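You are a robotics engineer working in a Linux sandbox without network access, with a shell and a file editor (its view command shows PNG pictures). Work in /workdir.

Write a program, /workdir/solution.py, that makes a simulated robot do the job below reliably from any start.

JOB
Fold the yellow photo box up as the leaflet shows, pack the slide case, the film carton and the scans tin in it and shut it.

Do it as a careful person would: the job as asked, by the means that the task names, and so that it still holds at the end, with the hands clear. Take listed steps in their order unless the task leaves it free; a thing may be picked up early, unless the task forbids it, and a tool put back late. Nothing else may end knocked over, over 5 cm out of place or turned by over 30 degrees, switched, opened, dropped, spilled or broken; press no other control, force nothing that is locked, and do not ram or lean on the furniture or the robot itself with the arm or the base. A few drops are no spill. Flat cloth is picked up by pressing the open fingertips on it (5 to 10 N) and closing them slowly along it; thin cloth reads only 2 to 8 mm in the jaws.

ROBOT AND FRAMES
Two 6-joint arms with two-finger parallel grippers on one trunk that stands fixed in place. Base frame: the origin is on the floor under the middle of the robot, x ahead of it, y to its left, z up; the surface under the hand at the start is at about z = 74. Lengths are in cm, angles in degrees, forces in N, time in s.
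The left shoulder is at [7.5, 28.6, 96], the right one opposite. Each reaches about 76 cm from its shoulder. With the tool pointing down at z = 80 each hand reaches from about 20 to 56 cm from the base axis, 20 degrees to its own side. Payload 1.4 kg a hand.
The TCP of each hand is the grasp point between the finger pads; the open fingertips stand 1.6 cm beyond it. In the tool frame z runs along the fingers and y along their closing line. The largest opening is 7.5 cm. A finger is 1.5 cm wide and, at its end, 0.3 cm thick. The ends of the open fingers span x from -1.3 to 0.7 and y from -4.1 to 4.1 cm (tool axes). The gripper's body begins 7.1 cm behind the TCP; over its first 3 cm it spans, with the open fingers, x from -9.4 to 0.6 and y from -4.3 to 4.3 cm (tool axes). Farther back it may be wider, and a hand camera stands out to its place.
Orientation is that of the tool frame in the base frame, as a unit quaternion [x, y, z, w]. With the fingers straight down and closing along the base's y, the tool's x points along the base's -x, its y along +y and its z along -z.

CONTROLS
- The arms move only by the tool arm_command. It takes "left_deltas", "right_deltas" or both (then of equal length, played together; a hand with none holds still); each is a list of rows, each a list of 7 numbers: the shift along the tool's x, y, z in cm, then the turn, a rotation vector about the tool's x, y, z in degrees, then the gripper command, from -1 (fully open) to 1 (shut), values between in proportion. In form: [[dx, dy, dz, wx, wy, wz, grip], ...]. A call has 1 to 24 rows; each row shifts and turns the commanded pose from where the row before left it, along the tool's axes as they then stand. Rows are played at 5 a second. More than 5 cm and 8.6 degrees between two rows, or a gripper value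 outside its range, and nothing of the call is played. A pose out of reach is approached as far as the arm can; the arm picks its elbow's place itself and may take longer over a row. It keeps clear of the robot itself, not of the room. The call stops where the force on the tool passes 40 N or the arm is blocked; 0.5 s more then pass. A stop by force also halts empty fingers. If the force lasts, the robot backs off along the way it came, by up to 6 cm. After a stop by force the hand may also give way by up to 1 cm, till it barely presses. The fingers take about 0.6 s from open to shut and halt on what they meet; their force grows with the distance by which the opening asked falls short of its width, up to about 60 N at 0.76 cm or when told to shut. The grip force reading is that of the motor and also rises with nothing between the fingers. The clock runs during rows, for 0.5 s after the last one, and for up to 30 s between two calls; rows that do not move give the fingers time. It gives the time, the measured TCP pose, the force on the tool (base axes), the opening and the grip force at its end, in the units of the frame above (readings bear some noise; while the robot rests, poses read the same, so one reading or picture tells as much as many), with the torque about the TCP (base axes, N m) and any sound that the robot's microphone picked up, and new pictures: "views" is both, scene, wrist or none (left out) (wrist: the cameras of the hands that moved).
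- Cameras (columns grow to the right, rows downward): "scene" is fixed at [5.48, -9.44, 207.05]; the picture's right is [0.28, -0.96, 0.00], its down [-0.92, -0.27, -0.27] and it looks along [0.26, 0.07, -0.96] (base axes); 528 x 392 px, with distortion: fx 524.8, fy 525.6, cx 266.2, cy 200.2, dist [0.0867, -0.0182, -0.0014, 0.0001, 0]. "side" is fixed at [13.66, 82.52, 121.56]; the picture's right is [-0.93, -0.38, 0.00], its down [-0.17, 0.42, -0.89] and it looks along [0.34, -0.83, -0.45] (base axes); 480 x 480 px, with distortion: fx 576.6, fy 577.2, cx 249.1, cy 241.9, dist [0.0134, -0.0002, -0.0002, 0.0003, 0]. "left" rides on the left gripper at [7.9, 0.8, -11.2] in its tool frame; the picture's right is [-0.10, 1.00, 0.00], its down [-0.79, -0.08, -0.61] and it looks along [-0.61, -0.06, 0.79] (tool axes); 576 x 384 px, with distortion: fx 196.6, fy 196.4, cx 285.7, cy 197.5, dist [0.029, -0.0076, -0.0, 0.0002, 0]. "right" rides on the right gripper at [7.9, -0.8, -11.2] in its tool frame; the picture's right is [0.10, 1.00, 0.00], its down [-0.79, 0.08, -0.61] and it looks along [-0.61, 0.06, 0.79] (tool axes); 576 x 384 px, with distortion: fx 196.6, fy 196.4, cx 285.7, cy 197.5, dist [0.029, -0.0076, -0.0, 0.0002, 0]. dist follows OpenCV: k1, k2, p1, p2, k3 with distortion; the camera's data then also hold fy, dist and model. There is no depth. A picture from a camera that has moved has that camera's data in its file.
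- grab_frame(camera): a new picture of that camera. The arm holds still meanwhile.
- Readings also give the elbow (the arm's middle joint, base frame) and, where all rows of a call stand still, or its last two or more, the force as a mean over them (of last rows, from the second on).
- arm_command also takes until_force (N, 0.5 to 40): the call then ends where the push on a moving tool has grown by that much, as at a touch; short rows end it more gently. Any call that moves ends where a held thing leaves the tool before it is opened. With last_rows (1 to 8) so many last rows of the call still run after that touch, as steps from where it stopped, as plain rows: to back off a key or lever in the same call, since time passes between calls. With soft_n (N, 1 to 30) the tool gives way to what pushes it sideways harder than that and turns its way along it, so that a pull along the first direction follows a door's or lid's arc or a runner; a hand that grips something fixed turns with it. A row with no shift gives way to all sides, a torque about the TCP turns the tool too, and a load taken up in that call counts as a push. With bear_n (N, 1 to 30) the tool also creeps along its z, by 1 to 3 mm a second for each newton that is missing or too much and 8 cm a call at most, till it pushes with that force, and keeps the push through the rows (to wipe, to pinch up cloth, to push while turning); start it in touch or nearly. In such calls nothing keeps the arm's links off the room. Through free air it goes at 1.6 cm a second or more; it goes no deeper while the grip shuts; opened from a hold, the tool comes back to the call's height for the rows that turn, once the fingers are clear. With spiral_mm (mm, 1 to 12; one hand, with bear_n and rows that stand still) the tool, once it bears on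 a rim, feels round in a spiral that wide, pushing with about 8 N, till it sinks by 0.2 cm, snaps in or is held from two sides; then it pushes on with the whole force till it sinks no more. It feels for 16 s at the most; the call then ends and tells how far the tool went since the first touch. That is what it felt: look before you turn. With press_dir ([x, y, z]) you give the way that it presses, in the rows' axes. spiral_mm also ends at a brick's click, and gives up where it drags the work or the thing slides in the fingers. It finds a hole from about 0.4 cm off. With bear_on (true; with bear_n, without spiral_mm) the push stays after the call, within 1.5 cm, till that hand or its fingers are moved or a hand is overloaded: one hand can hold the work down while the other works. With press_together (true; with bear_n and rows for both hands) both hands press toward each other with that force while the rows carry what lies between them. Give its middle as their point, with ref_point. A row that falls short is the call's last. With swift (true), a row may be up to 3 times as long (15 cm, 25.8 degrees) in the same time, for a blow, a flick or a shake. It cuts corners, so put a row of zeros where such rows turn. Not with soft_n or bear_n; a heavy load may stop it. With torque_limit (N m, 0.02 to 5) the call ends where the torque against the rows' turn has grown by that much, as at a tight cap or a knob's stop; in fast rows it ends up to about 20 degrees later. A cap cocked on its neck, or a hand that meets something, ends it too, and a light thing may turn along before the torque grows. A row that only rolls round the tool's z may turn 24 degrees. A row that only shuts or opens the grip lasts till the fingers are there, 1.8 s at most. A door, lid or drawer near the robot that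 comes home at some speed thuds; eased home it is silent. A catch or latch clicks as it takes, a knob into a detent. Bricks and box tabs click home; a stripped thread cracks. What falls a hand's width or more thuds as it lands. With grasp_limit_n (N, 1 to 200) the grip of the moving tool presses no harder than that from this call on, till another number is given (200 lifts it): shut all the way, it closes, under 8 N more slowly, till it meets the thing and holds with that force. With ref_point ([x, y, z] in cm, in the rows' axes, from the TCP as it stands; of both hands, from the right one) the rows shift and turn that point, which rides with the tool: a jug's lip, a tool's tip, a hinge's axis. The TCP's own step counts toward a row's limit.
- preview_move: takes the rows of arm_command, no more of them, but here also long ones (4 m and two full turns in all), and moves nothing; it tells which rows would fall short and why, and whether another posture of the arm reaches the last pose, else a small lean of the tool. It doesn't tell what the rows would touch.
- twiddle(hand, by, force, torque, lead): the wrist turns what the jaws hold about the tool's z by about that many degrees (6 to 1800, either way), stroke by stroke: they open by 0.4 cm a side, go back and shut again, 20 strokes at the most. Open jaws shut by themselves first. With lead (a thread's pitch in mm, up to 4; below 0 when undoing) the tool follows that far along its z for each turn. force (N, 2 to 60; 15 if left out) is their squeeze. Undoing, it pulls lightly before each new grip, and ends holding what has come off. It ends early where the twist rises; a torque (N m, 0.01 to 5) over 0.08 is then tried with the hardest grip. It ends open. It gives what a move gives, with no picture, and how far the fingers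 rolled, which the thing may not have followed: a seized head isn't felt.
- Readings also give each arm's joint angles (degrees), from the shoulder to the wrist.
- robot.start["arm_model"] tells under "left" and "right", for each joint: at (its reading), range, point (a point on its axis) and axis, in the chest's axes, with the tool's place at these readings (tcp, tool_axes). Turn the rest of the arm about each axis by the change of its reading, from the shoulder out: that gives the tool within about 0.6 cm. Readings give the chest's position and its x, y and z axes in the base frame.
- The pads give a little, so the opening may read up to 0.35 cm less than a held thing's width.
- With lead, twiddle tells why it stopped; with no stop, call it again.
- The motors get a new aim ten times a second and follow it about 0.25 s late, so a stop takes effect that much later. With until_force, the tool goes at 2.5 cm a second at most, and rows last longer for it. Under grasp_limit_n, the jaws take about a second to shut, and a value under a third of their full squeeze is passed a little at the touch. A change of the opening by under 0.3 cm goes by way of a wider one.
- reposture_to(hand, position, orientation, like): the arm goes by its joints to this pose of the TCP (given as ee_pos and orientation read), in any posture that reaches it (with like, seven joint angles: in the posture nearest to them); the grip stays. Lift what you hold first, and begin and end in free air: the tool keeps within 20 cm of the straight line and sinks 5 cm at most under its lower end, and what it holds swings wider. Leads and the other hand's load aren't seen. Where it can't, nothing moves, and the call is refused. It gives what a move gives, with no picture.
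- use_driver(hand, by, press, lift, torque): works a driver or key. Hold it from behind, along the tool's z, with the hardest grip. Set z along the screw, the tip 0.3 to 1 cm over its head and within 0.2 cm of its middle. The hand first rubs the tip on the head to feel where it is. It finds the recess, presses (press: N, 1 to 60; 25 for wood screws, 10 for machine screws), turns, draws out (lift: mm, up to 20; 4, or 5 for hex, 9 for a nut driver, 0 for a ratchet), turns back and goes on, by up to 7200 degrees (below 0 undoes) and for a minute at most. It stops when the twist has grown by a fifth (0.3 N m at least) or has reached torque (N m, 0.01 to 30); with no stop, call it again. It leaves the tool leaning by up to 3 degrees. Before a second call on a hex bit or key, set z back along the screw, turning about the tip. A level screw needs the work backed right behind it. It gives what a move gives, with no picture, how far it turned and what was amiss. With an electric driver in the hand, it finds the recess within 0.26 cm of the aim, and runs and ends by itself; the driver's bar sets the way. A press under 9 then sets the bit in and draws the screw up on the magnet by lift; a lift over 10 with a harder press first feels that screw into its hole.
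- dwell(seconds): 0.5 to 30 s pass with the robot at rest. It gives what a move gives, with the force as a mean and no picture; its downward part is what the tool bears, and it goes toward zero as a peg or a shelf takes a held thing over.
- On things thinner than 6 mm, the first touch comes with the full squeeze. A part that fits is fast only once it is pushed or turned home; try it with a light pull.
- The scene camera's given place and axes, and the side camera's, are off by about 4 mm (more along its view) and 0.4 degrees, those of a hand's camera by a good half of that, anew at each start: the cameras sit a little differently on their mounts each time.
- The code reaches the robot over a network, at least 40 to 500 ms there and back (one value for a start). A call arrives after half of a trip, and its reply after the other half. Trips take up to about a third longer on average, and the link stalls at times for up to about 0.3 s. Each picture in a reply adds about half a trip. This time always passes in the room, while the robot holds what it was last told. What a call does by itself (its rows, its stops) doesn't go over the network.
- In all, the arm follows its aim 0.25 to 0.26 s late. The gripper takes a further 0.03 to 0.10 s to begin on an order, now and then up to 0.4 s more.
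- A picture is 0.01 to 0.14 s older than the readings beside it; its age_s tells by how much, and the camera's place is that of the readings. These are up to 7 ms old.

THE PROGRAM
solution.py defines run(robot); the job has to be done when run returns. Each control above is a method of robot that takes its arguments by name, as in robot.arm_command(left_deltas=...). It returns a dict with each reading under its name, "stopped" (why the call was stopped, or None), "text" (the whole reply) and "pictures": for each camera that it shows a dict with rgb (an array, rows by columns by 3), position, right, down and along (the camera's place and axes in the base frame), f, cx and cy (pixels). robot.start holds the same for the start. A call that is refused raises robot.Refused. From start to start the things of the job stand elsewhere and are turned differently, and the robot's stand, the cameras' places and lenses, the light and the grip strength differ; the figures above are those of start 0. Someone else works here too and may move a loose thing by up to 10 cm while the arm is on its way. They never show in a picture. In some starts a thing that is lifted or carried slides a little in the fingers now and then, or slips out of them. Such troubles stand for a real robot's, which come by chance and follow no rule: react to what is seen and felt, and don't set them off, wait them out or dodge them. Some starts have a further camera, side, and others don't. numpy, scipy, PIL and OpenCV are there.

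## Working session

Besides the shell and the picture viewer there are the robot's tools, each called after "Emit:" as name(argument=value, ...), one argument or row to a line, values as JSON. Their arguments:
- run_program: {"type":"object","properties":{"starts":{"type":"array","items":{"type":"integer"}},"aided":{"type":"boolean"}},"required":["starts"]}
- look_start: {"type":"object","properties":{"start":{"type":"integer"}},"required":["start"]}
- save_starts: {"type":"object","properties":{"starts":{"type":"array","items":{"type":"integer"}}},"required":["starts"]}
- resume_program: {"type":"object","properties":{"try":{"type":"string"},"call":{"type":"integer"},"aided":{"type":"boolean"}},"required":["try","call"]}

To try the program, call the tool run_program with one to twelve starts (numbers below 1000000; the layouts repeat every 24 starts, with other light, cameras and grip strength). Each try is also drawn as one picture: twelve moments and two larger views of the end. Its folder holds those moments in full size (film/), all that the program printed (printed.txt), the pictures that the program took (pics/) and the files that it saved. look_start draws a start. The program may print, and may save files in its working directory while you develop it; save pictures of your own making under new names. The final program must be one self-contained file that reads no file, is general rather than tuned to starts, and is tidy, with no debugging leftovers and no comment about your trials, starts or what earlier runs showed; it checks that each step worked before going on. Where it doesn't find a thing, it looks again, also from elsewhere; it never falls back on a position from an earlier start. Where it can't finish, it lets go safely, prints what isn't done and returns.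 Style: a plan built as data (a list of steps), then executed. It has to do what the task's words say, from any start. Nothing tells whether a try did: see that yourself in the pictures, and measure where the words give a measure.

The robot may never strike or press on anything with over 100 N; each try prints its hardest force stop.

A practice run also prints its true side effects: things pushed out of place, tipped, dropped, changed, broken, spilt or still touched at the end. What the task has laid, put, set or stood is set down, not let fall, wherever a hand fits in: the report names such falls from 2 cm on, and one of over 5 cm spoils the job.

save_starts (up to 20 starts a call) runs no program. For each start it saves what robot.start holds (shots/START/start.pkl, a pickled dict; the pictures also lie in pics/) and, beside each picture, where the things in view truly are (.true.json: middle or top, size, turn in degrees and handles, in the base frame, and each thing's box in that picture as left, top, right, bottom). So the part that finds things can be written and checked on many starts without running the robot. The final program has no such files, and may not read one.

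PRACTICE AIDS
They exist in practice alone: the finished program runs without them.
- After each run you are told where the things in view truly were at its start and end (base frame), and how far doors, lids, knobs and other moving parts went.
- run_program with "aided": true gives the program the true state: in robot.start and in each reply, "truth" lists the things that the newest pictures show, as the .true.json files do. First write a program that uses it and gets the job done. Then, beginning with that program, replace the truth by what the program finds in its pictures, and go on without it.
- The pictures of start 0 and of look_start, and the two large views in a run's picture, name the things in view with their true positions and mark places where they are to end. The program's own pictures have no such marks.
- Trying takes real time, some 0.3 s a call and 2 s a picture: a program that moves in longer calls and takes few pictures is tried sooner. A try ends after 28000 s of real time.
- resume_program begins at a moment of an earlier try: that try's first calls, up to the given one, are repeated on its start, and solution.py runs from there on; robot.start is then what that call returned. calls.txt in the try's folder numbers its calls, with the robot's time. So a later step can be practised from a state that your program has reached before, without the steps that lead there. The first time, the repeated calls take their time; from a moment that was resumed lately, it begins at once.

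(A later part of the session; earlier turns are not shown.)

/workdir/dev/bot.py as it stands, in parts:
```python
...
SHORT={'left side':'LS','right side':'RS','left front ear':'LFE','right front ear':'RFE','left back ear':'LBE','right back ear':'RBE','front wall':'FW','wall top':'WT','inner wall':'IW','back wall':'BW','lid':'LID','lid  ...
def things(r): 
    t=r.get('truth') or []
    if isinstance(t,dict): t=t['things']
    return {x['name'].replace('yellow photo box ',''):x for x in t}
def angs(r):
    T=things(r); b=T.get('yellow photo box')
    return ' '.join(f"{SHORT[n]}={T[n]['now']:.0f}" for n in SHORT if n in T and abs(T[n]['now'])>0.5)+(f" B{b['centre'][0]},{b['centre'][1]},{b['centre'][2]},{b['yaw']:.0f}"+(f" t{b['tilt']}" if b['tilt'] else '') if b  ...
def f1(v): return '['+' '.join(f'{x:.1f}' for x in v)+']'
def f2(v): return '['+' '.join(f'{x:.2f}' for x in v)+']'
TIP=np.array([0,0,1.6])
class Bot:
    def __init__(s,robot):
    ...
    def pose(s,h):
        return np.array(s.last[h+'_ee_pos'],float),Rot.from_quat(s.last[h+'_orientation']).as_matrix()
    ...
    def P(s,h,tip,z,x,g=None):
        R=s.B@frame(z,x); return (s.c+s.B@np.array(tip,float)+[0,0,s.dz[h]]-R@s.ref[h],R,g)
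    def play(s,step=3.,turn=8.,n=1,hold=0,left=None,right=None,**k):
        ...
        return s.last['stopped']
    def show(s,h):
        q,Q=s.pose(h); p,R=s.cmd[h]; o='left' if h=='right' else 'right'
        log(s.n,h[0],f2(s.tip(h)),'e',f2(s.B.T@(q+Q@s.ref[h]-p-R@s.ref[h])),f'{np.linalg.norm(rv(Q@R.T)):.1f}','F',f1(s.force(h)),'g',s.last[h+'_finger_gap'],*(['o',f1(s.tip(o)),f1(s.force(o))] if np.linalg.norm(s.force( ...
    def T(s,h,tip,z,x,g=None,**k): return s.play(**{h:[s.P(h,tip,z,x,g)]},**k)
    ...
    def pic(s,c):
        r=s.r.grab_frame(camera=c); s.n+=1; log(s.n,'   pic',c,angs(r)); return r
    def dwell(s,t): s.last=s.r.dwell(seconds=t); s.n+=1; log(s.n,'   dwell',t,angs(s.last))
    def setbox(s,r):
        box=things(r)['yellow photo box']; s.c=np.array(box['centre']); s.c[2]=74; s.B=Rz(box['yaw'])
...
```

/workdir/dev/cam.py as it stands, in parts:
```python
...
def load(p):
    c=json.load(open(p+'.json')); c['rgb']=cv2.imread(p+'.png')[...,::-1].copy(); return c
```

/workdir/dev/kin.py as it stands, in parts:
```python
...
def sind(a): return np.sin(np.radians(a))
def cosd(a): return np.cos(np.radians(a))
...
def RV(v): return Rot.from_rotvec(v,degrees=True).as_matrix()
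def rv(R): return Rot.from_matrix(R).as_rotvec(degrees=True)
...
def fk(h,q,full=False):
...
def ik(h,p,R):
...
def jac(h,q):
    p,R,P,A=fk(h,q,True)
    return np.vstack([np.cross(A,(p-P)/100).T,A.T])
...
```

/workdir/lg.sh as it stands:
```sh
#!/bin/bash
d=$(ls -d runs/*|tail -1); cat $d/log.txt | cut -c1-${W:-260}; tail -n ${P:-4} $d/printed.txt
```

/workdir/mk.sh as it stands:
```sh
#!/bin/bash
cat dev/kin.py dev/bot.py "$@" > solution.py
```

```bash
cd /workdir && cat >> dev/bot.py <<'EOF'
    def track(s,h,ways,gain=.9,lim=5.,keep=False,**k):
        """waypoints (p,R,g); each call carries the sag seen after the one before"""
        if not keep or not hasattr(s,'sag'): s.sag=(np.zeros(3),np.zeros(3))
        for p,R,g in ways:
            d,w=s.sag
            st=s.play(**{h:[(p+d,RV(w)@R,g)]},**k)
            q,Q=s.pose(h); d=d+gain*(p-q); w=w+gain*rv(R@Q.T); n=np.linalg.norm(d)
            if n>lim: d,w=d*lim/n,w*lim/n
            s.sag=(d,w)
            if st: return st
EOF
cat > dev/e6.py <<'EOF'
def run(robot):
    b=Bot(robot); b.setbox(b.pic('scene')); T=b.T; P=b.P
    x=[0,1,0]; b.ref['left']=np.array([0,-3.75,.7])
    zl=[sind(25),-.35,-cosd(25)]; Y=4.5
    def arc(a,r=5.3): return [-8.65-r*cosd(a),Y,.15+r*sind(a)]
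    T('left',[-16,Y,1.5],zl,x); T('left',[-15.2,Y,.1],zl,x);  T('left',[-13.6,Y,.6],zl,x,step=.5,hold=2)
    b.track('left',[P('left',arc(a,5.),zl,x) for a in (20,30,40,50,55)],step=.5)
    b.pic('side')
    T('left',[-16,Y,3],zl,x,step=1); b.pic('side')
    b.ref['left']=np.array([0,0,1.3]); zl=[sind(28),-.35,-cosd(28)]
    T('left',[-16,Y,2],zl,x,1,hold=3); T('left',[-15,Y,1.3],zl,x)
    last=25
    for top in (70,100,125,150):
        b.track('left',[P('left',arc(a,4.3),zl,x) for a in [*range(last,top,12),top,top]],step=.6); b.pic('side')
        b.play(left=[P('left',arc(a,4.5),zl,x) for a in range(top,top-55,-10)],step=.8); b.pic('side'); last=top-35
    b.dwell(20); b.pic('side')
EOF
./mk.sh dev/e6.py
```

```text
(no output)
```

Emit:
resume_program(
  try="015_start4",
  call=49,
  aided=true,
)

```text
start 4: the program ran to its end; ended at 173 s after 56 calls; force stops 0; side effects: lab box is still touched; picture: runs/017_start4/film.png
truly, at the start (base frame, cm): yellow photo box middle [46.4, 6.8, 74.1], turned -10.0 degrees; slide case middle [43.4, -26.5, 75.1], turned -178.0 degrees; yellow photo box inside top [46.4, 7.0, 74.3], turned -10.0 degrees; film carton middle [68.9, -16.6, 75.9], turned 145.0 degrees; scans tin middle [48.6, -15.7, 74.9], turned 83.0 degrees; yellow photo box left side middle [35.3, 8.9, 74.1], turned to -0.0 degrees (shut 90.0, open 0.0); yellow photo box left front ear middle [33.4, -1.2, 74.1], turned to -0.0 degrees (shut 90.0, open 0.0); yellow photo box left back ear middle [37.1, 18.9, 74.1], turned to 0.0 degrees (shut 90.0, open 0.0); yellow photo box front wall middle [44.5, -3.3, 74.1], turned to -0.0 degrees (shut 90.0, open 0.0); yellow photo box inner wall middle [43.5, -9.2, 74.1], turned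 to -0.0 degrees (shut 90.0, open 0.0); yellow photo box wall top middle [44.0, -6.3, 74.1], turned to -0.0 degrees (shut 90.0, open 0.0); yellow photo box back wall middle [48.3, 17.0, 74.1], turned to -0.0 degrees (shut 90.0, open 0.0); yellow photo box left lid wing middle [40.0, 28.8, 74.1], turned to 0.0 degrees (shut 90.0, open 0.0); yellow photo box right front ear middle [55.7, -5.3, 74.1], turned to -0.0 degrees (shut 90.0, open 0.0); yellow photo box right side middle [57.5, 4.8, 74.1], turned to -0.0 degrees (shut 90.0, open 0.0); yellow photo box lid middle [50.0, 26.6, 74.1], turned to 0.0 degrees (shut 90.0, open 0.0)
truly, at the end (base frame, cm): yellow photo box middle [43.0, 11.0, 74.1], turned -17.0 degrees; slide case middle [43.4, -26.5, 75.1], turned -178.0 degrees; yellow photo box inside top [43.1, 11.2, 74.3], turned -17.0 degrees; film carton middle [68.9, -16.6, 75.9], turned 145.0 degrees; scans tin middle [48.6, -15.7, 74.9], turned 83.0 degrees; yellow photo box right side middle [53.9, 7.7, 74.2], turned to 0.2 degrees (shut 90.0, open 0.0); yellow photo box left side middle [32.4, 14.2, 75.1], turned to 20.1 degrees (shut 90.0, open 0.0); yellow photo box left back ear middle [35.4, 24.0, 75.1], turned to 0.1 degrees (shut 90.0, open 0.0); yellow photo box front wall middle [40.1, 1.1, 74.1], turned to 0.0 degrees (shut 90.0, open 0.0); yellow photo box right front ear middle [50.9, -2.1, 74.2], turned to 0.1 degrees (shut 90.0, open 0.0); yellow photo box wall top middle [39.2, -1.7, 74.2], turned to -0.0 degrees (shut 90.0, open 0.0); yellow photo box back wall middle [46.0, 20.9, 74.1], turned to 0.1 degrees (shut 90.0, open 0.0); yellow photo box right back ear middle [56.8, 17.5, 74.2], turned to 0.3 degrees (shut 90.0, open 0.0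); yellow photo box inner wall middle [38.3, -4.6, 74.2], turned to -0.0 degrees (shut 90.0, open 0.0); yellow photo box left front ear middle [29.4, 4.4, 75.1], turned to -0.0 degrees (shut 90.0, open 0.0); yellow photo box left lid wing middle [39.2, 33.5, 74.2], turned to 0.0 degrees (shut 90.0, open 0.0)
truly, parts that move: yellow photo box left side turns from 90 (shut) to 0 (open) degrees: -0 at the start, -0 to 41.4 on the way, 20.1 at the end; yellow photo box left front ear turns from 90 (shut) to 0 (open) degrees: -0 at the start, -0 to -0 on the way, -0 at the end; yellow photo box left back ear turns from 90 (shut) to 0 (open) degrees: 0 at the start, 0 to 0.2 on the way, 0.1 at the end; yellow photo box front wall turns from 90 (shut) to 0 (open) degrees: -0 at the start, -0 to 0.1 on the way, 0 at the end; yellow photo box inner wall turns from 90 (shut) to 0 (open) degrees: -0 at the start, -0 to -0 on the way, -0 at the end; yellow photo box wall top turns from 90 (shut) to 0 (open) degrees: -0 at the start, -0 to -0 on the way, -0 at the end; yellow photo box back wall turns from 90 (shut) to 0 (open) degrees: -0 at the start, -0 to 0.1 on the way, 0.1 at the end; yellow photo box left lid wing turns from 90 (shut) to 0 (open) degrees: 0 at the start, 0 to 0 on the way, 0 at the end
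```

```bash
cd /workdir && ./lg.sh
```

```text
1    pic scene LS=9 B41.7,10.9,74.1,-14
2 l [-16.62 5.03 1.32] e [-0.62 0.53 -0.18] 3.1 F [0.4 0.9 2.3] g 7.5 o [4.0 -0.3 0.4] [3.8 -4.2 18.3]  LS=9 B41.7,10.9,74.1,-14
3 l [-15.76 4.59 -0.09] e [-0.56 0.09 -0.19] 1.6 F [-1.5 -0.4 0.5] g 7.5 o [4.0 -0.3 0.4] [3.0 -2.8 17.7]  LS=9 B41.7,10.9,74.1,-14
4 l [-13.64 4.53 0.53] e [-0.04 0.03 -0.07] 1.0 F [-2.4 -0.5 1.0] g 7.5 o [4.0 -0.3 0.4] [3.0 -2.6 18.2]  LS=9 B41.7,10.9,74.1,-14
5 l [-13.69 4.66 1.70] e [-0.35 0.16 -0.16] 1.0 F [-1.0 -0.4 -3.6] g 7.5 o [4.0 -0.3 0.4] [2.5 -3.2 19.5]  LS=16 B41.7,10.9,74.1,-14
6 l [-13.58 4.56 2.35] e [-0.91 0.20 -0.45] 2.0 F [-0.5 -1.4 -4.5] g 7.5 o [4.0 -0.3 0.4] [2.6 -3.0 17.8]  LS=22 B41.7,10.9,74.1,-14
7 l [-13.20 4.64 3.02] e [-1.57 0.34 -0.76] 3.7 F [-3.2 0.4 -5.1] g 7.5 o [4.0 -0.3 0.4] [2.6 -3.4 18.0]  LS=29 B41.7,10.9,74.1,-14
8 l [-12.76 4.65 3.72] e [-2.39 0.48 -0.99] 5.4 F [-4.6 -0.1 -4.3] g 7.5 o [4.0 -0.3 0.4] [3.6 -3.2 18.2]  LS=37 B41.7,10.9,74.1,-14
9 l [-12.50 4.60 3.98] e [-3.29 0.57 -1.24] 7.4 F [-8.5 1.3 0.5] g 7.5 o [4.0 -0.3 0.4] [3.2 -4.0 18.1]  LS=41 B41.7,10.9,74.1,-14
10    pic side LS=41 B41.7,10.9,74.1,-14
11 l [-16.14 4.51 2.80] e [-0.14 0.01 -0.20] 0.3 F [2.0 0.2 -1.1] g 7.5 o [4.0 -0.3 0.4] [3.6 -4.1 18.0]  LS=18 B41.7,10.9,74.1,-14
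12    pic side LS=18 B41.7,10.9,74.1,-14
  CLEARANCE (np.float64(0.0017208464573130744), 'body left', 1)
13 l [-15.58 4.44 2.26] e [0.42 -0.06 0.26] 1.3 F [0.8 0.5 2.3] g 0.0 o [4.0 -0.3 0.4] [4.3 -2.8 18.3]  LS=18 B41.7,10.9,74.1,-14
    ! left hand out of reach, approached as far as the arm can: row 2 (row 2: the arm would meet the robot's body; short by 1.1 cm and 1.0 degrees)
14 l [-14.47 4.47 1.65] e [0.53 -0.03 0.35] 1.1 F [-0.7 -0.4 0.7] g 0.0 o [4.0 -0.3 0.4] [3.1 -3.2 18.0]  LS=18 B41.7,10.9,74.1,-14
15 l [-13.84 4.59 1.28] e [-1.29 0.09 -0.69] 5.6 F [-8.2 -0.1 2.9] g 0.0 o [4.0 -0.3 0.4] [2.7 -4.8 19.3]  LS=12 B41.7,10.9,74.1,-14
16 l [-13.51 4.83 1.78] e [-2.58 0.42 -1.59] 9.6 F [-7.4 -0.8 -1.1] g 0.0 o [4.0 -0.2 0.4] [3.4 -4.1 17.2]  LS=16 B41.8,11.0,74.1,-14
17 l [-13.26 4.77 2.09] e [-4.22 0.66 -2.80] 13.4 F [-12.7 2.6 2.3] g 0.0 o [4.1 -0.2 0.4] [4.1 -3.4 19.2]  LS=19 B41.9,11.0,74.1,-15
18 l [-11.68 5.25 3.00] e [-4.98 1.38 -3.60] 16.1 F [-18.1 3.5 3.2] g 0.0 o [4.8 -0.2 0.4] [6.1 -5.6 19.4]  LS=29 B42.8,10.9,74.1,-17
19 l [-11.07 5.24 3.31] e [-5.12 1.86 -3.90] 16.9 F [-19.6 5.9 6.5] g 0.0 o [5.1 -0.2 0.4] [6.1 -5.6 19.8]  LS=33 B43.2,10.8,74.1,-17
20 l [-10.96 5.18 3.44] e [-4.88 2.11 -3.82] 16.5 F [-17.8 6.7 5.7] g 0.0 o [5.1 -0.2 0.4] [6.6 -4.6 18.7]  LS=34 B43.2,10.8,74.1,-17
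21    pic side LS=34 B43.2,10.8,74.1,-17
22 l [-12.24 4.55 1.99] e [0.64 0.05 0.30] 0.9 F [0.8 0.5 1.1] g 0.0 o [5.1 -0.2 0.4] [6.6 -4.4 18.8]  LS=19 B43.2,10.8,74.1,-17
23    pic side LS=19 B43.2,10.8,74.1,-17
24 l [-11.85 4.53 2.76] e [0.32 0.03 0.15] 1.4 F [-1.0 0.7 -2.7] g 0.0 o [5.1 -0.2 0.4] [6.6 -5.0 18.0]  LS=25 B43.2,10.8,74.1,-17
25 l [-11.12 4.58 3.41] e [0.75 0.11 0.24] 1.2 F [1.6 -0.7 -1.1] g 0.0 o [5.1 -0.2 0.4] [6.7 -4.3 19.0]  LS=20 B43.2,10.8,74.1,-17
26 l [-10.39 4.44 4.10] e [1.18 0.04 0.50] 1.3 F [0.1 -0.8 -2.6] g 0.0 o [5.1 -0.2 0.4] [6.0 -5.0 20.4]  LS=20 B43.2,10.8,74.1,-17
27 l [-9.80 4.66 4.41] e [1.38 0.21 0.66] 1.7 F [-1.3 -0.3 0.2] g 0.0 o [5.1 -0.2 0.4] [6.3 -4.1 18.6]  LS=20 B43.2,10.8,74.1,-17
28 l [-9.29 4.31 4.41] e [1.24 0.00 0.63] 1.3 F [-3.0 0.9 1.5] g 0.0 o [5.1 -0.2 0.4] [5.8 -3.6 19.6]  LS=20 B43.2,10.8,74.1,-17
29 l [-8.26 4.32 4.48] e [1.26 -0.16 0.68] 0.8 F [-2.4 0.0 1.7] g 0.0 o [5.1 -0.2 0.4] [5.0 -4.3 18.4]  LS=20 B43.2,10.8,74.1,-17
30 l [-8.27 4.66 4.19] e [0.89 0.02 0.48] 0.9 F [-2.1 -0.7 1.1] g 0.0 o [5.1 -0.2 0.4] [6.2 -3.9 18.8]  LS=20 B43.2,10.8,74.1,-17
31 l [-8.00 4.56 4.28] e [0.83 0.06 0.39] 1.2 F [-1.6 0.0 1.4] g 0.0 o [5.1 -0.2 0.4] [5.0 -4.4 19.3]  LS=20 B43.2,10.8,74.1,-17
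32    pic side LS=20 B43.2,10.8,74.1,-17
33 l [-10.84 4.49 3.88] e [0.71 -0.01 0.29] 1.3 F [1.7 0.2 -0.8] g 0.0 o [5.1 -0.2 0.4] [5.6 -4.4 18.7]  LS=20 B43.2,10.8,74.1,-17
34    pic side LS=20 B43.2,10.8,74.1,-17
35 l [-9.09 4.44 4.68] e [1.37 -0.06 0.64] 0.8 F [-2.7 -0.5 0.9] g 0.0 o [5.1 -0.2 0.4] [6.2 -3.1 20.0]  LS=20 B43.2,10.8,74.1,-17
36 l [-9.75 4.60 4.30] e [1.10 0.05 0.54] 1.0 F [0.4 -0.7 1.1] g 0.0 o [5.1 -0.2 0.4] [5.9 -4.8 19.3]  LS=20 B43.2,10.9,74.1,-17
37 l [-8.67 4.64 4.54] e [1.17 0.17 0.63] 1.2 F [-2.5 -0.9 0.7] g 0.0 o [5.1 -0.2 0.4] [6.2 -4.9 18.1]  LS=20 B43.2,10.9,74.1,-17
38 l [-7.91 4.48 4.28] e [1.08 0.14 0.53] 1.2 F [-1.8 0.3 0.9] g 0.0 o [5.1 -0.2 0.4] [6.2 -3.4 19.3]  LS=20 B43.2,10.9,74.1,-17
39 l [-7.16 4.52 3.92] e [0.91 0.15 0.35] 1.3 F [-2.6 -0.1 2.3] g 0.0 o [5.1 -0.2 0.4] [5.6 -4.2 18.9]  LS=20 B43.2,10.9,74.1,-17
40 l [-6.24 4.59 3.67] e [0.86 0.25 0.37] 1.4 F [-2.5 0.1 1.1] g 0.0 o [5.1 -0.1 0.4] [6.0 -3.4 17.8]  LS=20 B43.2,10.9,74.1,-17
41 l [-6.10 4.49 3.68] e [0.95 0.22 0.38] 1.1 F [0.8 -0.2 2.0] g 0.0 o [5.0 -0.1 0.4] [4.3 -4.7 17.8]  LS=20 B43.2,10.9,74.1,-17
42    pic side LS=20 B43.2,10.9,74.1,-17
43 l [-8.81 4.47 4.86] e [1.01 -0.03 0.36] 0.5 F [3.1 0.3 -0.5] g 0.0 o [5.0 -0.1 0.4] [6.0 -3.3 18.8]  LS=20 B43.1,10.9,74.1,-17
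44    pic side LS=20 B43.1,10.9,74.1,-17
45 l [-7.79 4.44 4.92] e [0.86 -0.06 0.47] 0.3 F [-2.2 -0.0 1.7] g 0.0 o [5.0 -0.1 0.4] [5.8 -3.9 18.0]  LS=20 B43.1,10.9,74.1,-17
46 l [-7.91 4.49 4.33] e [0.61 -0.06 0.40] 0.9 F [-1.3 0.7 0.9] g 0.0 o [5.0 -0.1 0.4] [4.3 -4.0 18.2]  LS=20 B43.1,10.9,74.1,-17
47 l [-6.82 4.57 4.11] e [0.71 0.01 0.43] 0.8 F [-2.1 -1.0 1.9] g 0.0 o [5.0 -0.1 0.4] [5.8 -3.6 17.5]  LS=20 B43.1,10.9,74.1,-17
48 l [-6.04 4.50 3.56] e [0.79 0.01 0.35] 1.1 F [-1.5 -0.4 1.0] g 0.0 o [5.0 -0.1 0.4] [5.1 -3.3 19.2]  LS=20 B43.1,10.9,74.1,-17
49 l [-5.47 4.68 2.99] e [0.76 0.18 0.32] 1.4 F [-0.7 -0.7 1.5] g 0.0 o [5.0 -0.1 0.4] [4.5 -3.5 18.2]  LS=20 B43.1,10.9,74.1,-17
50 l [-4.88 4.59 2.30] e [0.81 0.25 0.31] 1.4 F [-1.3 -0.1 1.3] g 0.0 o [5.0 -0.1 0.4] [4.8 -3.7 19.4]  LS=20 B43.1,10.9,74.1,-17
51 l [-4.63 4.54 2.43] e [1.10 0.28 0.45] 1.2 F [-2.0 1.4 1.9] g 0.0 o [5.0 -0.1 0.4] [4.3 -3.8 17.3]  LS=20 B43.1,10.9,74.1,-17
52    pic side LS=20 B43.1,10.9,74.1,-17
53 l [-6.53 4.45 5.08] e [1.34 -0.05 0.50] 0.4 F [1.9 -0.1 -1.4] g 0.0 o [5.0 -0.1 0.4] [3.6 -3.7 18.2]  LS=20 B43.1,10.9,74.1,-17
54    pic side LS=20 B43.1,10.9,74.1,-17
55    dwell 20 LS=20 B43.1,11.0,74.1,-17
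56    pic side LS=20 B43.1,11.0,74.1,-17
```

```bash
cd /workdir
python3 - <<'EOF'
import re
s=open('dev/bot.py').read()
s=s.replace("""    def show(s,h):
""","""    def show(s,h):
        REC.append((h,s.cmd[h],{k:v for k,v in s.last.items() if k!='pictures'})); pickle.dump(REC,open('rec.pkl','wb'))
""")
s=s.replace("TIP=np.array","REC=[]\nTIP=np.array")
s=s.replace("{T[n]['now']:.0f}\" for n in SHORT if n in T and abs(T[n]['now'])>0.5)","{T[n]['now']:.{1 if abs(T[n]['now'])<10 else 0}f}\" for n in SHORT if n in T and abs(T[n]['now'])>0.35)")
s+='''    def ang(s,k): return things(s.last)[{v:n for n,v in SHORT.items()}[k]]['now']
    def loaded(s,h,pose,F):
        p,R,g=pose; q,_=ik(h,p,R); F=s.B@np.array(F,float)
        tau=jac(h,q).T@np.r_[F,np.cross(R@s.ref[h]/100,F)]
        return (*fk(h,q+np.degrees(tau/KJ)),g)
KJ=np.array([80,80,80,20,20,20.])
'''
open('dev/bot.py','w').write(s)
EOF
cat > dev/e6.py <<'EOF'
def run(robot):
    b=Bot(robot); b.setbox(b.pic('scene')); T=b.T; P=b.P
    x=[0,1,0]; b.ref['left']=np.array([0,-3.75,.5])
    zl=[sind(25),-.35,-cosd(25)]; Y=4.5
    def arc(a,r=5.3): return [-8.65-r*cosd(a),Y,.15+r*sind(a)]
    def tan(a): return np.array([sind(a),0,cosd(a)])
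    T('left',[-16,Y,1.5],zl,x); T('left',[-15.2,Y,-.2],zl,x);  T('left',[-13.7,Y,.1],zl,x,step=.5,hold=2)
    for a in (20,30,40,50,60,70): b.play(left=[b.loaded('left',P('left',arc(a),zl,x),tan(a)*(2+a/20))],step=.5,hold=1)
    b.pic('side')
    T('left',[-16,Y,4],zl,x,step=1); b.pic('side')
    b.ref['left']=np.array([0,0,1.3]); zl=[sind(28),-.35,-cosd(28)]
    T('left',[-15,Y,4],zl,x,1,hold=3); T('left',[-14.5,Y,1.8],zl,x)
    last=40
    for top in (90,120,150):
        for a in [*range(last,top,10),top]: b.play(left=[b.loaded('left',P('left',arc(a,4.3 if a>70 else 4.8),zl,x),tan(a)*(2+a/20))],step=.6)
        b.pic('side')
        b.play(left=[P('left',arc(a,4.6),zl,x) for a in range(top,int(top*.4),-10)],step=.8); b.pic('side'); last=int(top*.5)
    b.dwell(20); b.pic('side')
EOF
./mk.sh dev/e6.py
```

```text
(no output)
```

Emit:
resume_program(
  try="015_start4",
  call=49,
  aided=true,
)

```text
start 4: the program ran to its end; ended at 178 s after 51 calls; force stops 0; side effects: lab box is still touched; picture: runs/018_start4/film.png
truly, at the start (base frame, cm): yellow photo box middle [46.4, 6.8, 74.1], turned -10.0 degrees; slide case middle [43.4, -26.5, 75.1], turned -178.0 degrees; yellow photo box inside top [46.4, 7.0, 74.3], turned -10.0 degrees; film carton middle [68.9, -16.6, 75.9], turned 145.0 degrees; scans tin middle [48.6, -15.7, 74.9], turned 83.0 degrees; yellow photo box left side middle [35.3, 8.9, 74.1], turned to -0.0 degrees (shut 90.0, open 0.0); yellow photo box left front ear middle [33.4, -1.2, 74.1], turned to -0.0 degrees (shut 90.0, open 0.0); yellow photo box left back ear middle [37.1, 18.9, 74.1], turned to 0.0 degrees (shut 90.0, open 0.0); yellow photo box front wall middle [44.5, -3.3, 74.1], turned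 to -0.0 degrees (shut 90.0, open 0.0); yellow photo box inner wall middle [43.5, -9.2, 74.1], turned to -0.0 degrees (shut 90.0, open 0.0); yellow photo box wall top middle [44.0, -6.3, 74.1], turned to -0.0 degrees (shut 90.0, open 0.0); yellow photo box back wall middle [48.3, 17.0, 74.1], turned to -0.0 degrees (shut 90.0, open 0.0); yellow photo box left lid wing middle [40.0, 28.8, 74.1], turned to 0.0 degrees (shut 90.0, open 0.0); yellow photo box right front ear middle [55.7, -5.3, 74.1], turned to -0.0 degrees (shut 90.0, open 0.0); yellow photo box right side middle [57.5, 4.8, 74.1], turned to -0.0 degrees (shut 90.0, open 0.0); yellow photo box lid middle [50.0, 26.6, 74.1], turned to 0.0 degrees (shut 90.0, open 0.0)
truly, at the end (base frame, cm): yellow photo box middle [41.6, 11.0, 74.1], turned -14.0 degrees; slide case middle [43.4, -26.5, 75.1], turned -178.0 degrees; yellow photo box inside top [41.7, 11.2, 74.3], turned -14.0 degrees; film carton middle [68.9, -16.6, 75.9], turned 145.0 degrees; scans tin middle [48.6, -15.7, 74.9], turned 83.0 degrees; yellow photo box left side middle [31.2, 13.6, 75.8], turned to 37.1 degrees (shut 90.0, open 0.0); yellow photo box left back ear middle [33.6, 23.6, 75.8], turned to 0.1 degrees (shut 90.0, open 0.0); yellow photo box right side middle [52.6, 8.3, 74.2], turned to 0.2 degrees (shut 90.0, open 0.0); yellow photo box front wall middle [39.1, 1.0, 74.2], turned to 0.1 degrees (shut 90.0, open 0.0); yellow photo box right front ear middle [50.1, -1.6, 74.2], turned to 0.0 degrees (shut 90.0, open 0.0); yellow photo box wall top middle [38.4, -1.9, 74.2], turned to -0.0 degrees (shut 90.0, open 0.0); yellow photo box back wall middle [44.1, 21.1, 74.1], turned to 0.0 degrees (shut 90.0, open 0.0); yellow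 photo box right back ear middle [55.0, 18.3, 74.2], turned to 0.2 degrees (shut 90.0, open 0.0); yellow photo box inner wall middle [37.7, -4.8, 74.2], turned to -0.0 degrees (shut 90.0, open 0.0); yellow photo box left front ear middle [28.7, 3.6, 75.7], turned to -0.0 degrees (shut 90.0, open 0.0); yellow photo box left lid wing middle [36.6, 33.3, 74.2], turned to 0.0 degrees (shut 90.0, open 0.0)
truly, parts that move: yellow photo box left side turns from 90 (shut) to 0 (open) degrees: -0 at the start, -0 to 93.8 on the way, 37.1 at the end; yellow photo box left front ear turns from 90 (shut) to 0 (open) degrees: -0 at the start, -0 to -0 on the way, -0 at the end; yellow photo box left back ear turns from 90 (shut) to 0 (open) degrees: 0 at the start, 0 to 0.2 on the way, 0.1 at the end; yellow photo box front wall turns from 90 (shut) to 0 (open) degrees: -0 at the start, -0 to 0.1 on the way, 0.1 at the end; yellow photo box inner wall turns from 90 (shut) to 0 (open) degrees: -0 at the start, -0 to -0 on the way, -0 at the end; yellow photo box wall top turns from 90 (shut) to 0 (open) degrees: -0 at the start, -0 to -0 on the way, -0 at the end; yellow photo box back wall turns from 90 (shut) to 0 (open) degrees: -0 at the start, -0 to -0 on the way, 0 at the end; yellow photo box left lid wing turns from 90 (shut) to 0 (open) degrees: 0 at the start, 0 to 0.1 on the way, 0 at the end
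```

```bash
cd /workdir && ./lg.sh | sed 's/ o \[[^]]*\] \[[^]]*\]//'
```

```text
1    pic scene LS=9.0 B41.7,10.9,74.1,-14
2 l [-16.74 5.02 1.21] e [-0.74 0.52 -0.29] 3.1 F [0.3 0.7 2.2] g 7.5  LS=9.0 B41.7,10.9,74.1,-14
3 l [-15.81 4.64 -0.38] e [-0.61 0.14 -0.18] 1.4 F [-1.3 -0.3 0.4] g 7.5  LS=9.0 B41.7,10.9,74.1,-14
4 l [-13.49 4.54 0.11] e [0.21 0.04 0.01] 1.3 F [-1.7 -0.3 1.1] g 7.5  LS=9.0 B41.7,10.9,74.1,-14
5 l [-13.25 4.57 2.15] e [-0.98 0.27 -0.55] 2.2 F [-2.1 -0.5 -5.0] g 7.5  LS=24 B41.7,10.9,74.1,-14
6 l [-12.87 4.46 3.10] e [-1.46 0.20 -0.72] 3.2 F [-1.8 0.9 -5.8] g 7.5  LS=34 B41.7,10.9,74.1,-14
7 l [-12.13 4.52 3.98] e [-1.72 0.28 -0.89] 4.1 F [-3.1 0.8 -5.2] g 7.5  LS=46 B41.7,10.9,74.1,-14
8 l [-10.91 4.55 4.95] e [-1.57 0.31 -0.86] 3.5 F [-3.0 -0.2 -5.3] g 7.5  LS=63 B41.7,10.9,74.1,-14
9 l [-10.14 4.54 5.57] e [-1.93 0.30 -0.99] 4.3 F [-4.5 -0.6 -4.4] g 7.5  LS=75 B41.7,10.9,74.1,-14
10 l [-8.73 4.46 6.43] e [-1.62 0.19 -0.70] 3.8 F [-4.5 0.0 0.8] g 7.5  LS=94 B41.7,10.9,74.1,-14
11    pic side LS=94 B41.7,10.9,74.1,-14
12 l [-16.13 4.53 3.81] e [-0.13 0.03 -0.19] 0.3 F [2.3 0.5 -1.9] g 7.5  LS=48 B41.7,10.9,74.1,-14
13    pic side LS=48 B41.7,10.9,74.1,-14
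14 l [-15.26 4.50 3.79] e [-0.26 -0.00 -0.21] 0.4 F [0.9 0.1 -0.2] g 0.0  LS=48 B41.7,10.9,74.1,-14
15 l [-15.34 4.61 1.23] e [-0.84 0.11 -0.57] 1.6 F [0.0 0.4 0.2] g 0.0  LS=48 B41.7,10.9,74.1,-14
16 l [-10.57 4.22 4.42] e [-0.62 0.05 -0.49] 1.6 F [-0.8 -0.5 -4.4] g 0.0  LS=68 B41.7,10.9,74.1,-14
17 l [-9.89 4.31 5.16] e [-0.92 0.15 -0.67] 2.4 F [-1.6 0.2 -3.7] g 0.0  LS=78 B41.7,10.9,74.1,-14
18 l [-8.96 4.29 5.85] e [-0.98 0.12 -0.73] 1.9 F [-2.7 0.1 -0.1] g 0.0  LS=88 B41.7,10.9,74.1,-14
19 l [-7.12 4.11 7.16] e [-0.11 -0.09 0.03] 0.9 F [-1.4 -0.9 0.0] g 0.0  LS=48 B41.7,10.9,74.1,-14
20 l [-6.34 4.44 6.75] e [-0.35 0.20 -0.16] 1.0 F [-2.1 -0.1 2.4] g 0.0  LS=48 B41.7,10.9,74.1,-14
21 l [-5.43 4.55 6.90] e [-0.15 0.25 -0.00] 1.0 F [-2.4 0.1 0.7] g 0.0  LS=48 B41.7,10.9,74.1,-14
22    pic side LS=48 B41.7,10.9,74.1,-14
23 l [-12.11 4.45 3.21] e [0.07 -0.05 0.11] 0.8 F [0.0 0.6 2.6] g 0.0  LS=35 B41.7,10.9,74.1,-14
24    pic side LS=35 B41.7,10.9,74.1,-14
25 l [-9.81 4.13 5.18] e [-0.35 -0.03 -0.21] 0.4 F [0.5 0.6 -1.6] g 0.0  LS=37 B41.7,10.9,74.1,-14
26 l [-8.30 4.12 6.36] e [0.18 -0.04 0.12] 1.2 F [-1.3 -0.3 -1.2] g 0.0  LS=37 B41.7,10.9,74.1,-14
27 l [-7.30 4.37 6.99] e [0.19 0.19 0.11] 1.5 F [-0.7 0.0 -1.8] g 0.0  LS=37 B41.7,10.9,74.1,-14
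28 l [-6.40 4.46 6.84] e [-0.01 0.24 0.03] 1.1 F [-2.1 -1.5 -0.2] g 0.0  LS=37 B41.7,10.9,74.1,-14
29 l [-5.46 4.44 7.23] e [0.16 0.17 0.29] 1.7 F [-1.2 -0.8 1.5] g 0.0  LS=37 B41.7,10.9,74.1,-14
30 l [-4.78 4.36 7.08] e [0.21 0.03 0.28] 1.6 F [-1.4 0.6 1.1] g 0.0  LS=37 B41.7,10.9,74.1,-14
31 l [-4.32 4.56 6.65] e [0.20 0.15 0.27] 1.5 F [-2.0 0.2 0.3] g 0.0  LS=37 B41.7,10.9,74.1,-14
32 l [-4.05 4.50 5.97] e [0.20 0.01 0.27] 1.3 F [-1.9 -0.1 -0.1] g 0.0  LS=37 B41.7,11.0,74.1,-14
33 l [-4.14 4.62 5.35] e [0.07 0.09 0.09] 1.2 F [-1.5 0.6 1.5] g 0.0  LS=37 B41.7,11.0,74.1,-14
34    pic side LS=37 B41.7,11.0,74.1,-14
35 l [-11.80 4.48 3.58] e [-0.19 -0.02 -0.10] 0.2 F [0.7 -0.4 -0.4] g 0.0  LS=37 B41.7,11.0,74.1,-14
36    pic side LS=37 B41.7,11.0,74.1,-14
37 l [-8.33 4.13 6.21] e [-0.36 -0.04 -0.38] 0.8 F [0.7 0.5 -2.1] g 0.0  LS=37 B41.7,11.0,74.1,-14
38 l [-6.99 4.11 7.17] e [0.02 -0.09 0.05] 1.2 F [-0.8 -1.1 -2.1] g 0.0  LS=37 B41.6,11.0,74.1,-14
39 l [-6.07 4.21 6.94] e [-0.08 -0.03 0.03] 0.7 F [-2.3 -0.2 0.3] g 0.0  LS=37 B41.6,11.0,74.1,-14
40 l [-5.42 4.36 6.87] e [-0.13 0.06 -0.04] 1.0 F [-2.5 0.0 0.4] g 0.0  LS=37 B41.6,11.0,74.1,-14
41 l [-4.71 4.43 6.75] e [0.02 0.06 0.12] 1.3 F [-1.8 -0.1 1.6] g 0.0  LS=37 B41.6,11.0,74.1,-14
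42 l [-4.15 4.62 6.32] e [0.21 0.17 0.24] 1.5 F [-2.0 -0.2 -0.3] g 0.0  LS=37 B41.6,11.0,74.1,-14
43 l [-3.99 4.61 5.56] e [0.22 0.08 0.30] 1.4 F [-1.5 -0.1 0.0] g 0.0  LS=37 B41.6,11.0,74.1,-14
44 l [-4.35 4.77 4.38] e [-0.06 0.14 0.16] 1.1 F [-1.3 -0.6 1.0] g 0.0  LS=37 B41.6,11.0,74.1,-14
45 l [-4.72 5.01 3.08] e [-0.09 0.29 0.09] 1.0 F [-1.8 -1.2 1.6] g 0.0  LS=37 B41.6,11.0,74.1,-14
46 l [-5.46 5.05 1.63] e [-0.22 0.24 0.01] 0.9 F [-0.8 0.6 2.1] g 0.0  LS=37 B41.6,11.0,74.1,-14
47    pic side LS=37 B41.6,11.0,74.1,-14
48 l [-10.38 4.46 4.34] e [-0.16 -0.04 -0.14] 0.4 F [1.7 0.0 -0.7] g 0.0  LS=37 B41.6,11.0,74.1,-14
49    pic side LS=37 B41.6,11.0,74.1,-14
50    dwell 20 LS=37 B41.6,11.0,74.1,-14
51    pic side LS=37 B41.6,11.0,74.1,-14
```

```bash
cd /workdir && cat > dev/fitk.py <<'EOF'
import sys; sys.path.insert(0,'dev'); from kin import *
D=[];T=[]
for f in sys.argv[1:]:
  for h,(p,R),r in pickle.load(open(f,'rb')):
    if r.get('stopped') or 'out of reach' in r['text']: continue
    qc,_=ik(h,p,R); pm=np.array(r[h+'_ee_pos']); Rm=Rot.from_quat(r[h+'_orientation']).as_matrix(); qm,_=ik(h,pm,Rm)
    tau=jac(h,qm).T@np.r_[r[h+'_contact_force'],r[h+'_wrist_torque']]
    D.append(qm-qc); T.append(tau)
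D=np.array(D);T=np.array(T)
for j in range(6):
    A=np.c_[np.radians(D[:,j]),np.ones(len(D))]; c=np.linalg.lstsq(A,T[:,j],rcond=None)[0]
    print(j+1,'K %.1f off %.2f res %.2f'%(c[0],c[1],np.std(A@c-T[:,j])),'dq range',D[:,j].min().round(2),D[:,j].max().round(2),'tau',T[:,j].min().round(2),T[:,j].max().round(2))
print(np.c_[D,T][:22])
EOF
python3 dev/fitk.py runs/018_start4/rec.pkl; sed -n 10,16p runs/018_start4/calls.txt; tail -3 runs/018_start4/calls.txt; grep -c . runs/018_start4/calls.txt
```

```text
1 K -13.2 off 0.12 res 0.20 dq range -0.08 0.59 tau -0.24 0.54
2 K 68.1 off 0.40 res 0.59 dq range -0.55 0.83 tau -0.61 1.97
3 K 85.7 off -0.43 res 0.83 dq range 0.42 1.17 tau -0.55 2.96
4 K 12.8 off 0.47 res 0.30 dq range -2.23 2.49 tau -0.28 1.4
5 K 2.0 off -0.05 res 0.11 dq range -0.16 2.4 tau -0.29 0.2
6 K 6.3 off -0.03 res 0.05 dq range -0.26 1.99 tau -0.09 0.26
[[ 0.54 -0.01  0.42  0.88  2.4   1.99 -0.24 -0.52 -0.51 -0.22  0.2  -0.03]
 [ 0.38 -0.12  0.67  0.09  0.89  1.21  0.13  0.22  0.55  0.3  -0.06  0.07]
 [ 0.06  0.14  0.53 -1.76  0.53  0.79 -0.01 -0.13  0.26  0.12  0.04  0.03]
 [-0.01  0.4   0.71  0.6   0.47  0.86  0.3   1.67  1.99  0.93 -0.16  0.12]
 [ 0.33  0.31  0.81  1.6   0.61  1.21 -0.12  1.81  2.13  0.93  0.13  0.07]
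 [ 0.29  0.46  0.62  2.49  0.76  1.47 -0.04  1.97  2.67  1.25  0.01  0.19]
 [ 0.07  0.21  0.99  1.74  0.59  1.3   0.25  1.92  2.58  1.16 -0.06  0.14]
 [ 0.08  0.06  1.17  2.35  0.52  1.67  0.4   1.92  2.96  1.4  -0.21  0.26]
 [ 0.16 -0.34  0.95  2.23  0.54  1.91  0.19  0.47  1.66  0.98 -0.07  0.2 ]
 [-0.01  0.22  0.62 -0.95 -0.08 -0.26 -0.22  0.15 -0.4  -0.24  0.13 -0.06]
 [ 0.03  0.27  1.09 -1.69 -0.16 -0.1  -0.04 -0.13 -0.52 -0.24  0.04 -0.09]
 [ 0.19  0.83  0.65  0.    0.03  0.3  -0.1   0.01  0.04  0.03  0.05  0.01]
 [ 0.47  0.39  0.55 -0.02  0.59  1.42  0.16  1.21  1.33  0.66 -0.12  0.13]
 [ 0.33  0.19  0.68  0.71  0.53  1.7  -0.03  1.27  1.67  0.84 -0.03  0.21]
 [ 0.31  0.19  1.14  0.04  0.39  1.2   0.1   0.5   1.21  0.63 -0.1   0.15]
 [ 0.59 -0.28  0.8  -1.31  0.74  1.05  0.36  0.2   0.53  0.27 -0.2   0.06]
 [ 0.11 -0.31  0.82 -0.48  0.68  0.82  0.11 -0.4   0.19  0.11 -0.05  0.06]
 [-0.03 -0.34  0.82 -0.98  0.66  0.68  0.05  0.12  0.77  0.38  0.01  0.07]
 [ 0.2  -0.18  0.56 -1.15  0.19 -0.06 -0.14 -0.61 -0.55 -0.28  0.1  -0.08]
 [ 0.45  0.05  0.72 -0.68  0.45  0.6  -0.2   0.41  0.31  0.18  0.13  0.  ]
 [ 0.31  0.1   0.63 -1.96  0.52  0.78  0.13  0.45  0.75  0.34 -0.08  0.09]
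 [-0.08  0.06  0.84 -2.23  0.55  0.56 -0.01  0.59  0.77  0.36  0.    0.09]]
10 18.6 s grab_frame
11 19.9 s arm_command
12 20.3 s grab_frame
13 21.9 s arm_command
14 22.3 s grab_frame
15 24.2 s arm_command
16 27.6 s arm_command
98 156.1 s grab_frame
99 177.2 s dwell
100 177.6 s grab_frame
100
```

```bash
cd /workdir && sed -n 60,65p runs/018_start4/calls.txt; cat > dev/e6.py <<'EOF'
def run(robot):
    b=Bot(robot); b.setbox(b.pic('scene')); T=b.T; P=b.P
    x=[0,1,0]; Y=4.5
    def arc(a,r=5.3): return [-8.65-r*cosd(a),Y,.15+r*sind(a)]
    b.ref['left']=np.array([0,0,1.5]); zl=[sind(28),-.35,-cosd(28)]
    T('left',[-14.5,Y,1.8],zl,x)
    def go(a0,a1,r): b.play(left=[P('left',arc(a,r),zl,x) for a in np.linspace(a0,a1,int(abs(a1-a0)/10)+2)],step=.8,hold=1)
    go(30,70,4.); go(70,100,4.); go(100,120,4.2); b.pic('side'); go(120,30,4.); b.pic('side')
    go(30,120,4.1); go(120,30,4.); b.pic('side')
    go(30,120,4.1); b.dwell(25); b.pic('side'); go(120,30,4.); b.pic('side')
    go(30,120,4.1); go(120,150,4.3); b.pic('side'); go(150,40,4.); b.pic('side')
    go(40,150,4.1); go(150,175,4.3); b.pic('side'); go(175,50,4.); b.pic('side')
    b.dwell(25); b.pic('side')
EOF
./mk.sh dev/e6.py
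```

```text
60 95.7 s grab_frame
61 98.8 s arm_command
62 99.2 s grab_frame
63 101.1 s arm_command
64 102.2 s arm_command
65 105.2 s arm_command
```

Emit:
resume_program(
  try="018_start4",
  call=63,
  aided=true,
)

```text
start 4: the program ran to its end; ended at 201 s after 28 calls; force stops 2, the hardest at 62 N; side effects: lab box is still touched; lab box left side is still touched; picture: runs/019_start4/film.png
truly, at the start (base frame, cm): yellow photo box middle [46.4, 6.8, 74.1], turned -10.0 degrees; slide case middle [43.4, -26.5, 75.1], turned -178.0 degrees; yellow photo box inside top [46.4, 7.0, 74.3], turned -10.0 degrees; film carton middle [68.9, -16.6, 75.9], turned 145.0 degrees; scans tin middle [48.6, -15.7, 74.9], turned 83.0 degrees; yellow photo box left side middle [35.3, 8.9, 74.1], turned to -0.0 degrees (shut 90.0, open 0.0); yellow photo box left front ear middle [33.4, -1.2, 74.1], turned to -0.0 degrees (shut 90.0, open 0.0); yellow photo box left back ear middle [37.1, 18.9, 74.1], turned to 0.0 degrees (shut 90.0, open 0.0); yellow photo box front wall middle [44.5, -3.3, 74.1], turned to -0.0 degrees (shut 90.0, open 0.0); yellow photo box inner wall middle [43.5, -9.2, 74.1], turned to -0.0 degrees (shut 90.0, open 0.0); yellow photo box wall top middle [44.0, -6.3, 74.1], turned to -0.0 degrees (shut 90.0, open 0.0); yellow photo box back wall middle [48.3, 17.0, 74.1], turned to -0.0 degrees (shut 90.0, open 0.0); yellow photo box left lid wing middle [40.0, 28.8, 74.1], turned to 0.0 degrees (shut 90.0, open 0.0); yellow photo box right front ear middle [55.7, -5.3, 74.1], turned to -0.0 degrees (shut 90.0, open 0.0); yellow photo box right side middle [57.5, 4.8, 74.1], turned to -0.0 degrees (shut 90.0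, open 0.0); yellow photo box lid middle [50.0, 26.6, 74.1], turned to 0.0 degrees (shut 90.0, open 0.0)
truly, at the end (base frame, cm): yellow photo box middle [42.6, 10.7, 74.1], turned -15.0 degrees; slide case middle [43.4, -26.5, 75.1], turned -178.0 degrees; yellow photo box inside top [42.6, 10.9, 74.3], turned -15.0 degrees; film carton middle [68.9, -16.6, 75.9], turned 145.0 degrees; scans tin middle [48.6, -15.7, 74.9], turned 83.0 degrees; yellow photo box left back ear middle [37.7, 20.4, 77.7], turned to -74.9 degrees (shut 90.0, open 0.0); yellow photo box left side middle [36.6, 12.3, 75.1], turned to 159.3 degrees (shut 90.0, open 0.0); yellow photo box right side middle [53.5, 7.8, 74.2], turned to 0.4 degrees (shut 90.0, open 0.0); yellow photo box back wall middle [45.3, 20.7, 74.2], turned to 0.2 degrees (shut 90.0, open 0.0); yellow photo box front wall middle [39.9, 0.7, 74.2], turned to 0.7 degrees (shut 90.0, open 0.0); yellow photo box right front ear middle [50.8, -2.1, 74.2], turned to 0.3 degrees (shut 90.0, open 0.0); yellow photo box wall top middle [39.1, -2.1, 74.2], turned to -0.0 degrees (shut 90.0, open 0.0); yellow photo box left front ear middle [33.5, 4.8, 77.7], turned to -75.0 degrees (shut 90.0, open 0.0); yellow photo box right back ear middle [56.1, 17.7, 74.2], turned to 0.2 degrees (shut 90.0, open 0.0); yellow photo box inner wall middle [38.4, -5.0, 74.2], turned to -0.1 degrees (shut 90.0, open 0.0); yellow photo box left lid wing middle [38.0, 33.1, 74.2], turned to 0.1 degrees (shut 90.0, open 0.0)
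truly, parts that move: yellow photo box left side turns from 90 (shut) to 0 (open) degrees: -0 at the start, -0 to 161.5 on the way, 159.3 at the end; yellow photo box left front ear turns from 90 (shut) to 0 (open) degrees: -0 at the start, -78.9 to -0 on the way, -75 at the end; yellow photo box left back ear turns from 90 (shut) to 0 (open) degrees: 0 at the start, -78.8 to 0.2 on the way, -74.9 at the end; yellow photo box front wall turns from 90 (shut) to 0 (open) degrees: -0 at the start, -0 to 0.7 on the way, 0.7 at the end; yellow photo box inner wall turns from 90 (shut) to 0 (open) degrees: -0 at the start, -0.1 to -0 on the way, -0.1 at the end; yellow photo box wall top turns from 90 (shut) to 0 (open) degrees: -0 at the start, -0 to -0 on the way, -0 at the end; yellow photo box back wall turns from 90 (shut) to 0 (open) degrees: -0 at the start, -0 to 0.2 on the way, 0.2 at the end; yellow photo box left lid wing turns from 90 (shut) to 0 (open) degrees: 0 at the start, 0 to 0.1 on the way, 0.1 at the end
```

```bash
cd /workdir && ./lg.sh | sed 's/ o \[[^]]*\] \[[^]]*\]//'
```

```text
1    pic scene LS=48 B41.7,10.9,74.1,-14
2 l [-14.99 4.57 1.50] e [-0.49 0.07 -0.30] 1.5 F [-0.5 0.8 1.4] g 0.0  LS=48 B41.7,10.9,74.1,-14
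3 l [-10.21 4.66 3.76] e [-0.19 0.16 -0.15] 1.5 F [-1.4 -0.7 -3.6] g 0.0  LS=70 B41.7,10.9,74.1,-14
4 l [-8.81 4.75 3.66] e [-0.86 0.25 -0.43] 2.9 F [-4.4 0.1 0.3] g 0.0  LS=90 B41.7,10.9,74.1,-14
5 l [-8.04 4.76 3.11] e [-1.49 0.26 -0.68] 4.1 F [-6.9 0.1 2.7] g 0.0  LS=105 B41.7,10.9,74.1,-14
6    pic side LS=105 B41.7,10.9,74.1,-14
7 l [-11.94 4.43 2.26] e [0.18 -0.07 0.11] 0.2 F [1.0 -0.3 1.8] g 0.0  LS=56 B41.7,10.9,74.1,-14
8    pic side LS=56 B41.7,10.9,74.1,-14
9 l [-7.59 4.70 3.25] e [-0.99 0.20 -0.45] 3.0 F [-6.6 0.7 3.2] g 0.0  LS=112 B41.7,10.9,74.1,-14
10 l [-11.95 4.45 2.15] e [0.17 -0.05 -0.00] 0.2 F [-0.0 0.6 2.0] g 0.0  LS=60 B41.7,10.9,74.1,-14
11    pic side LS=60 B41.7,10.9,74.1,-14
12 l [-7.36 4.66 3.33] e [-0.76 0.16 -0.37] 2.5 F [-5.3 -0.2 3.9] g 0.0  LS=116 B41.7,10.9,74.1,-14
13    dwell 25 LS=117 B41.7,11.0,74.1,-14
14    pic side LS=117 B41.7,11.0,74.1,-14
15 l [-11.95 4.52 2.29] e [0.16 0.02 0.14] 0.1 F [0.6 0.7 2.8] g 0.0  LS=69 B41.7,11.0,74.1,-14
16    pic side LS=69 B41.7,11.0,74.1,-14
17 l [-7.21 4.73 3.53] e [-0.61 0.23 -0.17] 2.2 F [-4.1 -0.3 2.4] g 0.0  LS=117 B41.7,11.0,74.1,-14
18 l [-5.74 4.74 2.16] e [-0.82 0.24 -0.14] 2.7 F [-14.3 2.1 21.8] g 0.0  LS=147 LFE=-26 LBE=-26 B41.7,11.0,74.1,-14
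19    pic side LS=149 LFE=-33 LBE=-33 B41.7,11.0,74.1,-14
20 l [-11.57 4.46 2.79] e [0.15 -0.04 0.07] 0.2 F [-0.1 1.1 1.5] g 0.0  LS=81 LFE=-17 LBE=-17 B41.7,11.0,74.1,-14
21    pic side LS=81 LFE=-17 LBE=-17 B41.7,11.0,74.1,-14
22 l [-5.34 4.64 2.36] e [-0.24 0.14 0.16] 1.5 F [-9.1 0.9 13.7] g 0.0  LS=149 LFE=-35 LBE=-35 B41.7,11.0,74.1,-14
23 l [-4.76 4.57 1.70] e [0.00 -0.00 -0.00] 0.0 F [-8.2 1.0 14.8] g 0.06 STOP LS=160 RS=0.4 LFE=-77 LBE=-77 B41.9,11.0,74.1,-14
    ! stopped in row 5 (left hand): the force on the tool passed its limit at 62 N (the readings are from after the stop); the commanded pose is now the measured one
24    pic side LS=160 RS=0.4 LFE=-77 LBE=-77 B41.9,11.0,74.1,-14
25 l [-4.13 4.61 1.53] e [0.00 -0.00 0.00] 0.0 F [-13.8 0.5 22.6] g 0.0 STOP LS=162 RS=0.4 LFE=-79 LBE=-79 FW=0.7 B42.4,10.8,74.1,-15
    ! stopped in row 3 (left hand): the force on the tool passed its limit at 45 N (the readings are from after the stop); the commanded pose is now the measured one
26    pic side LS=160 RS=0.4 LFE=-78 LBE=-78 FW=0.7 B42.5,10.8,74.1,-15
27    dwell 25 LS=159 RS=0.4 LFE=-75 LBE=-75 FW=0.7 B42.6,10.7,74.1,-15
28    pic side LS=159 RS=0.4 LFE=-75 LBE=-75 FW=0.7 B42.6,10.7,74.1,-15
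```

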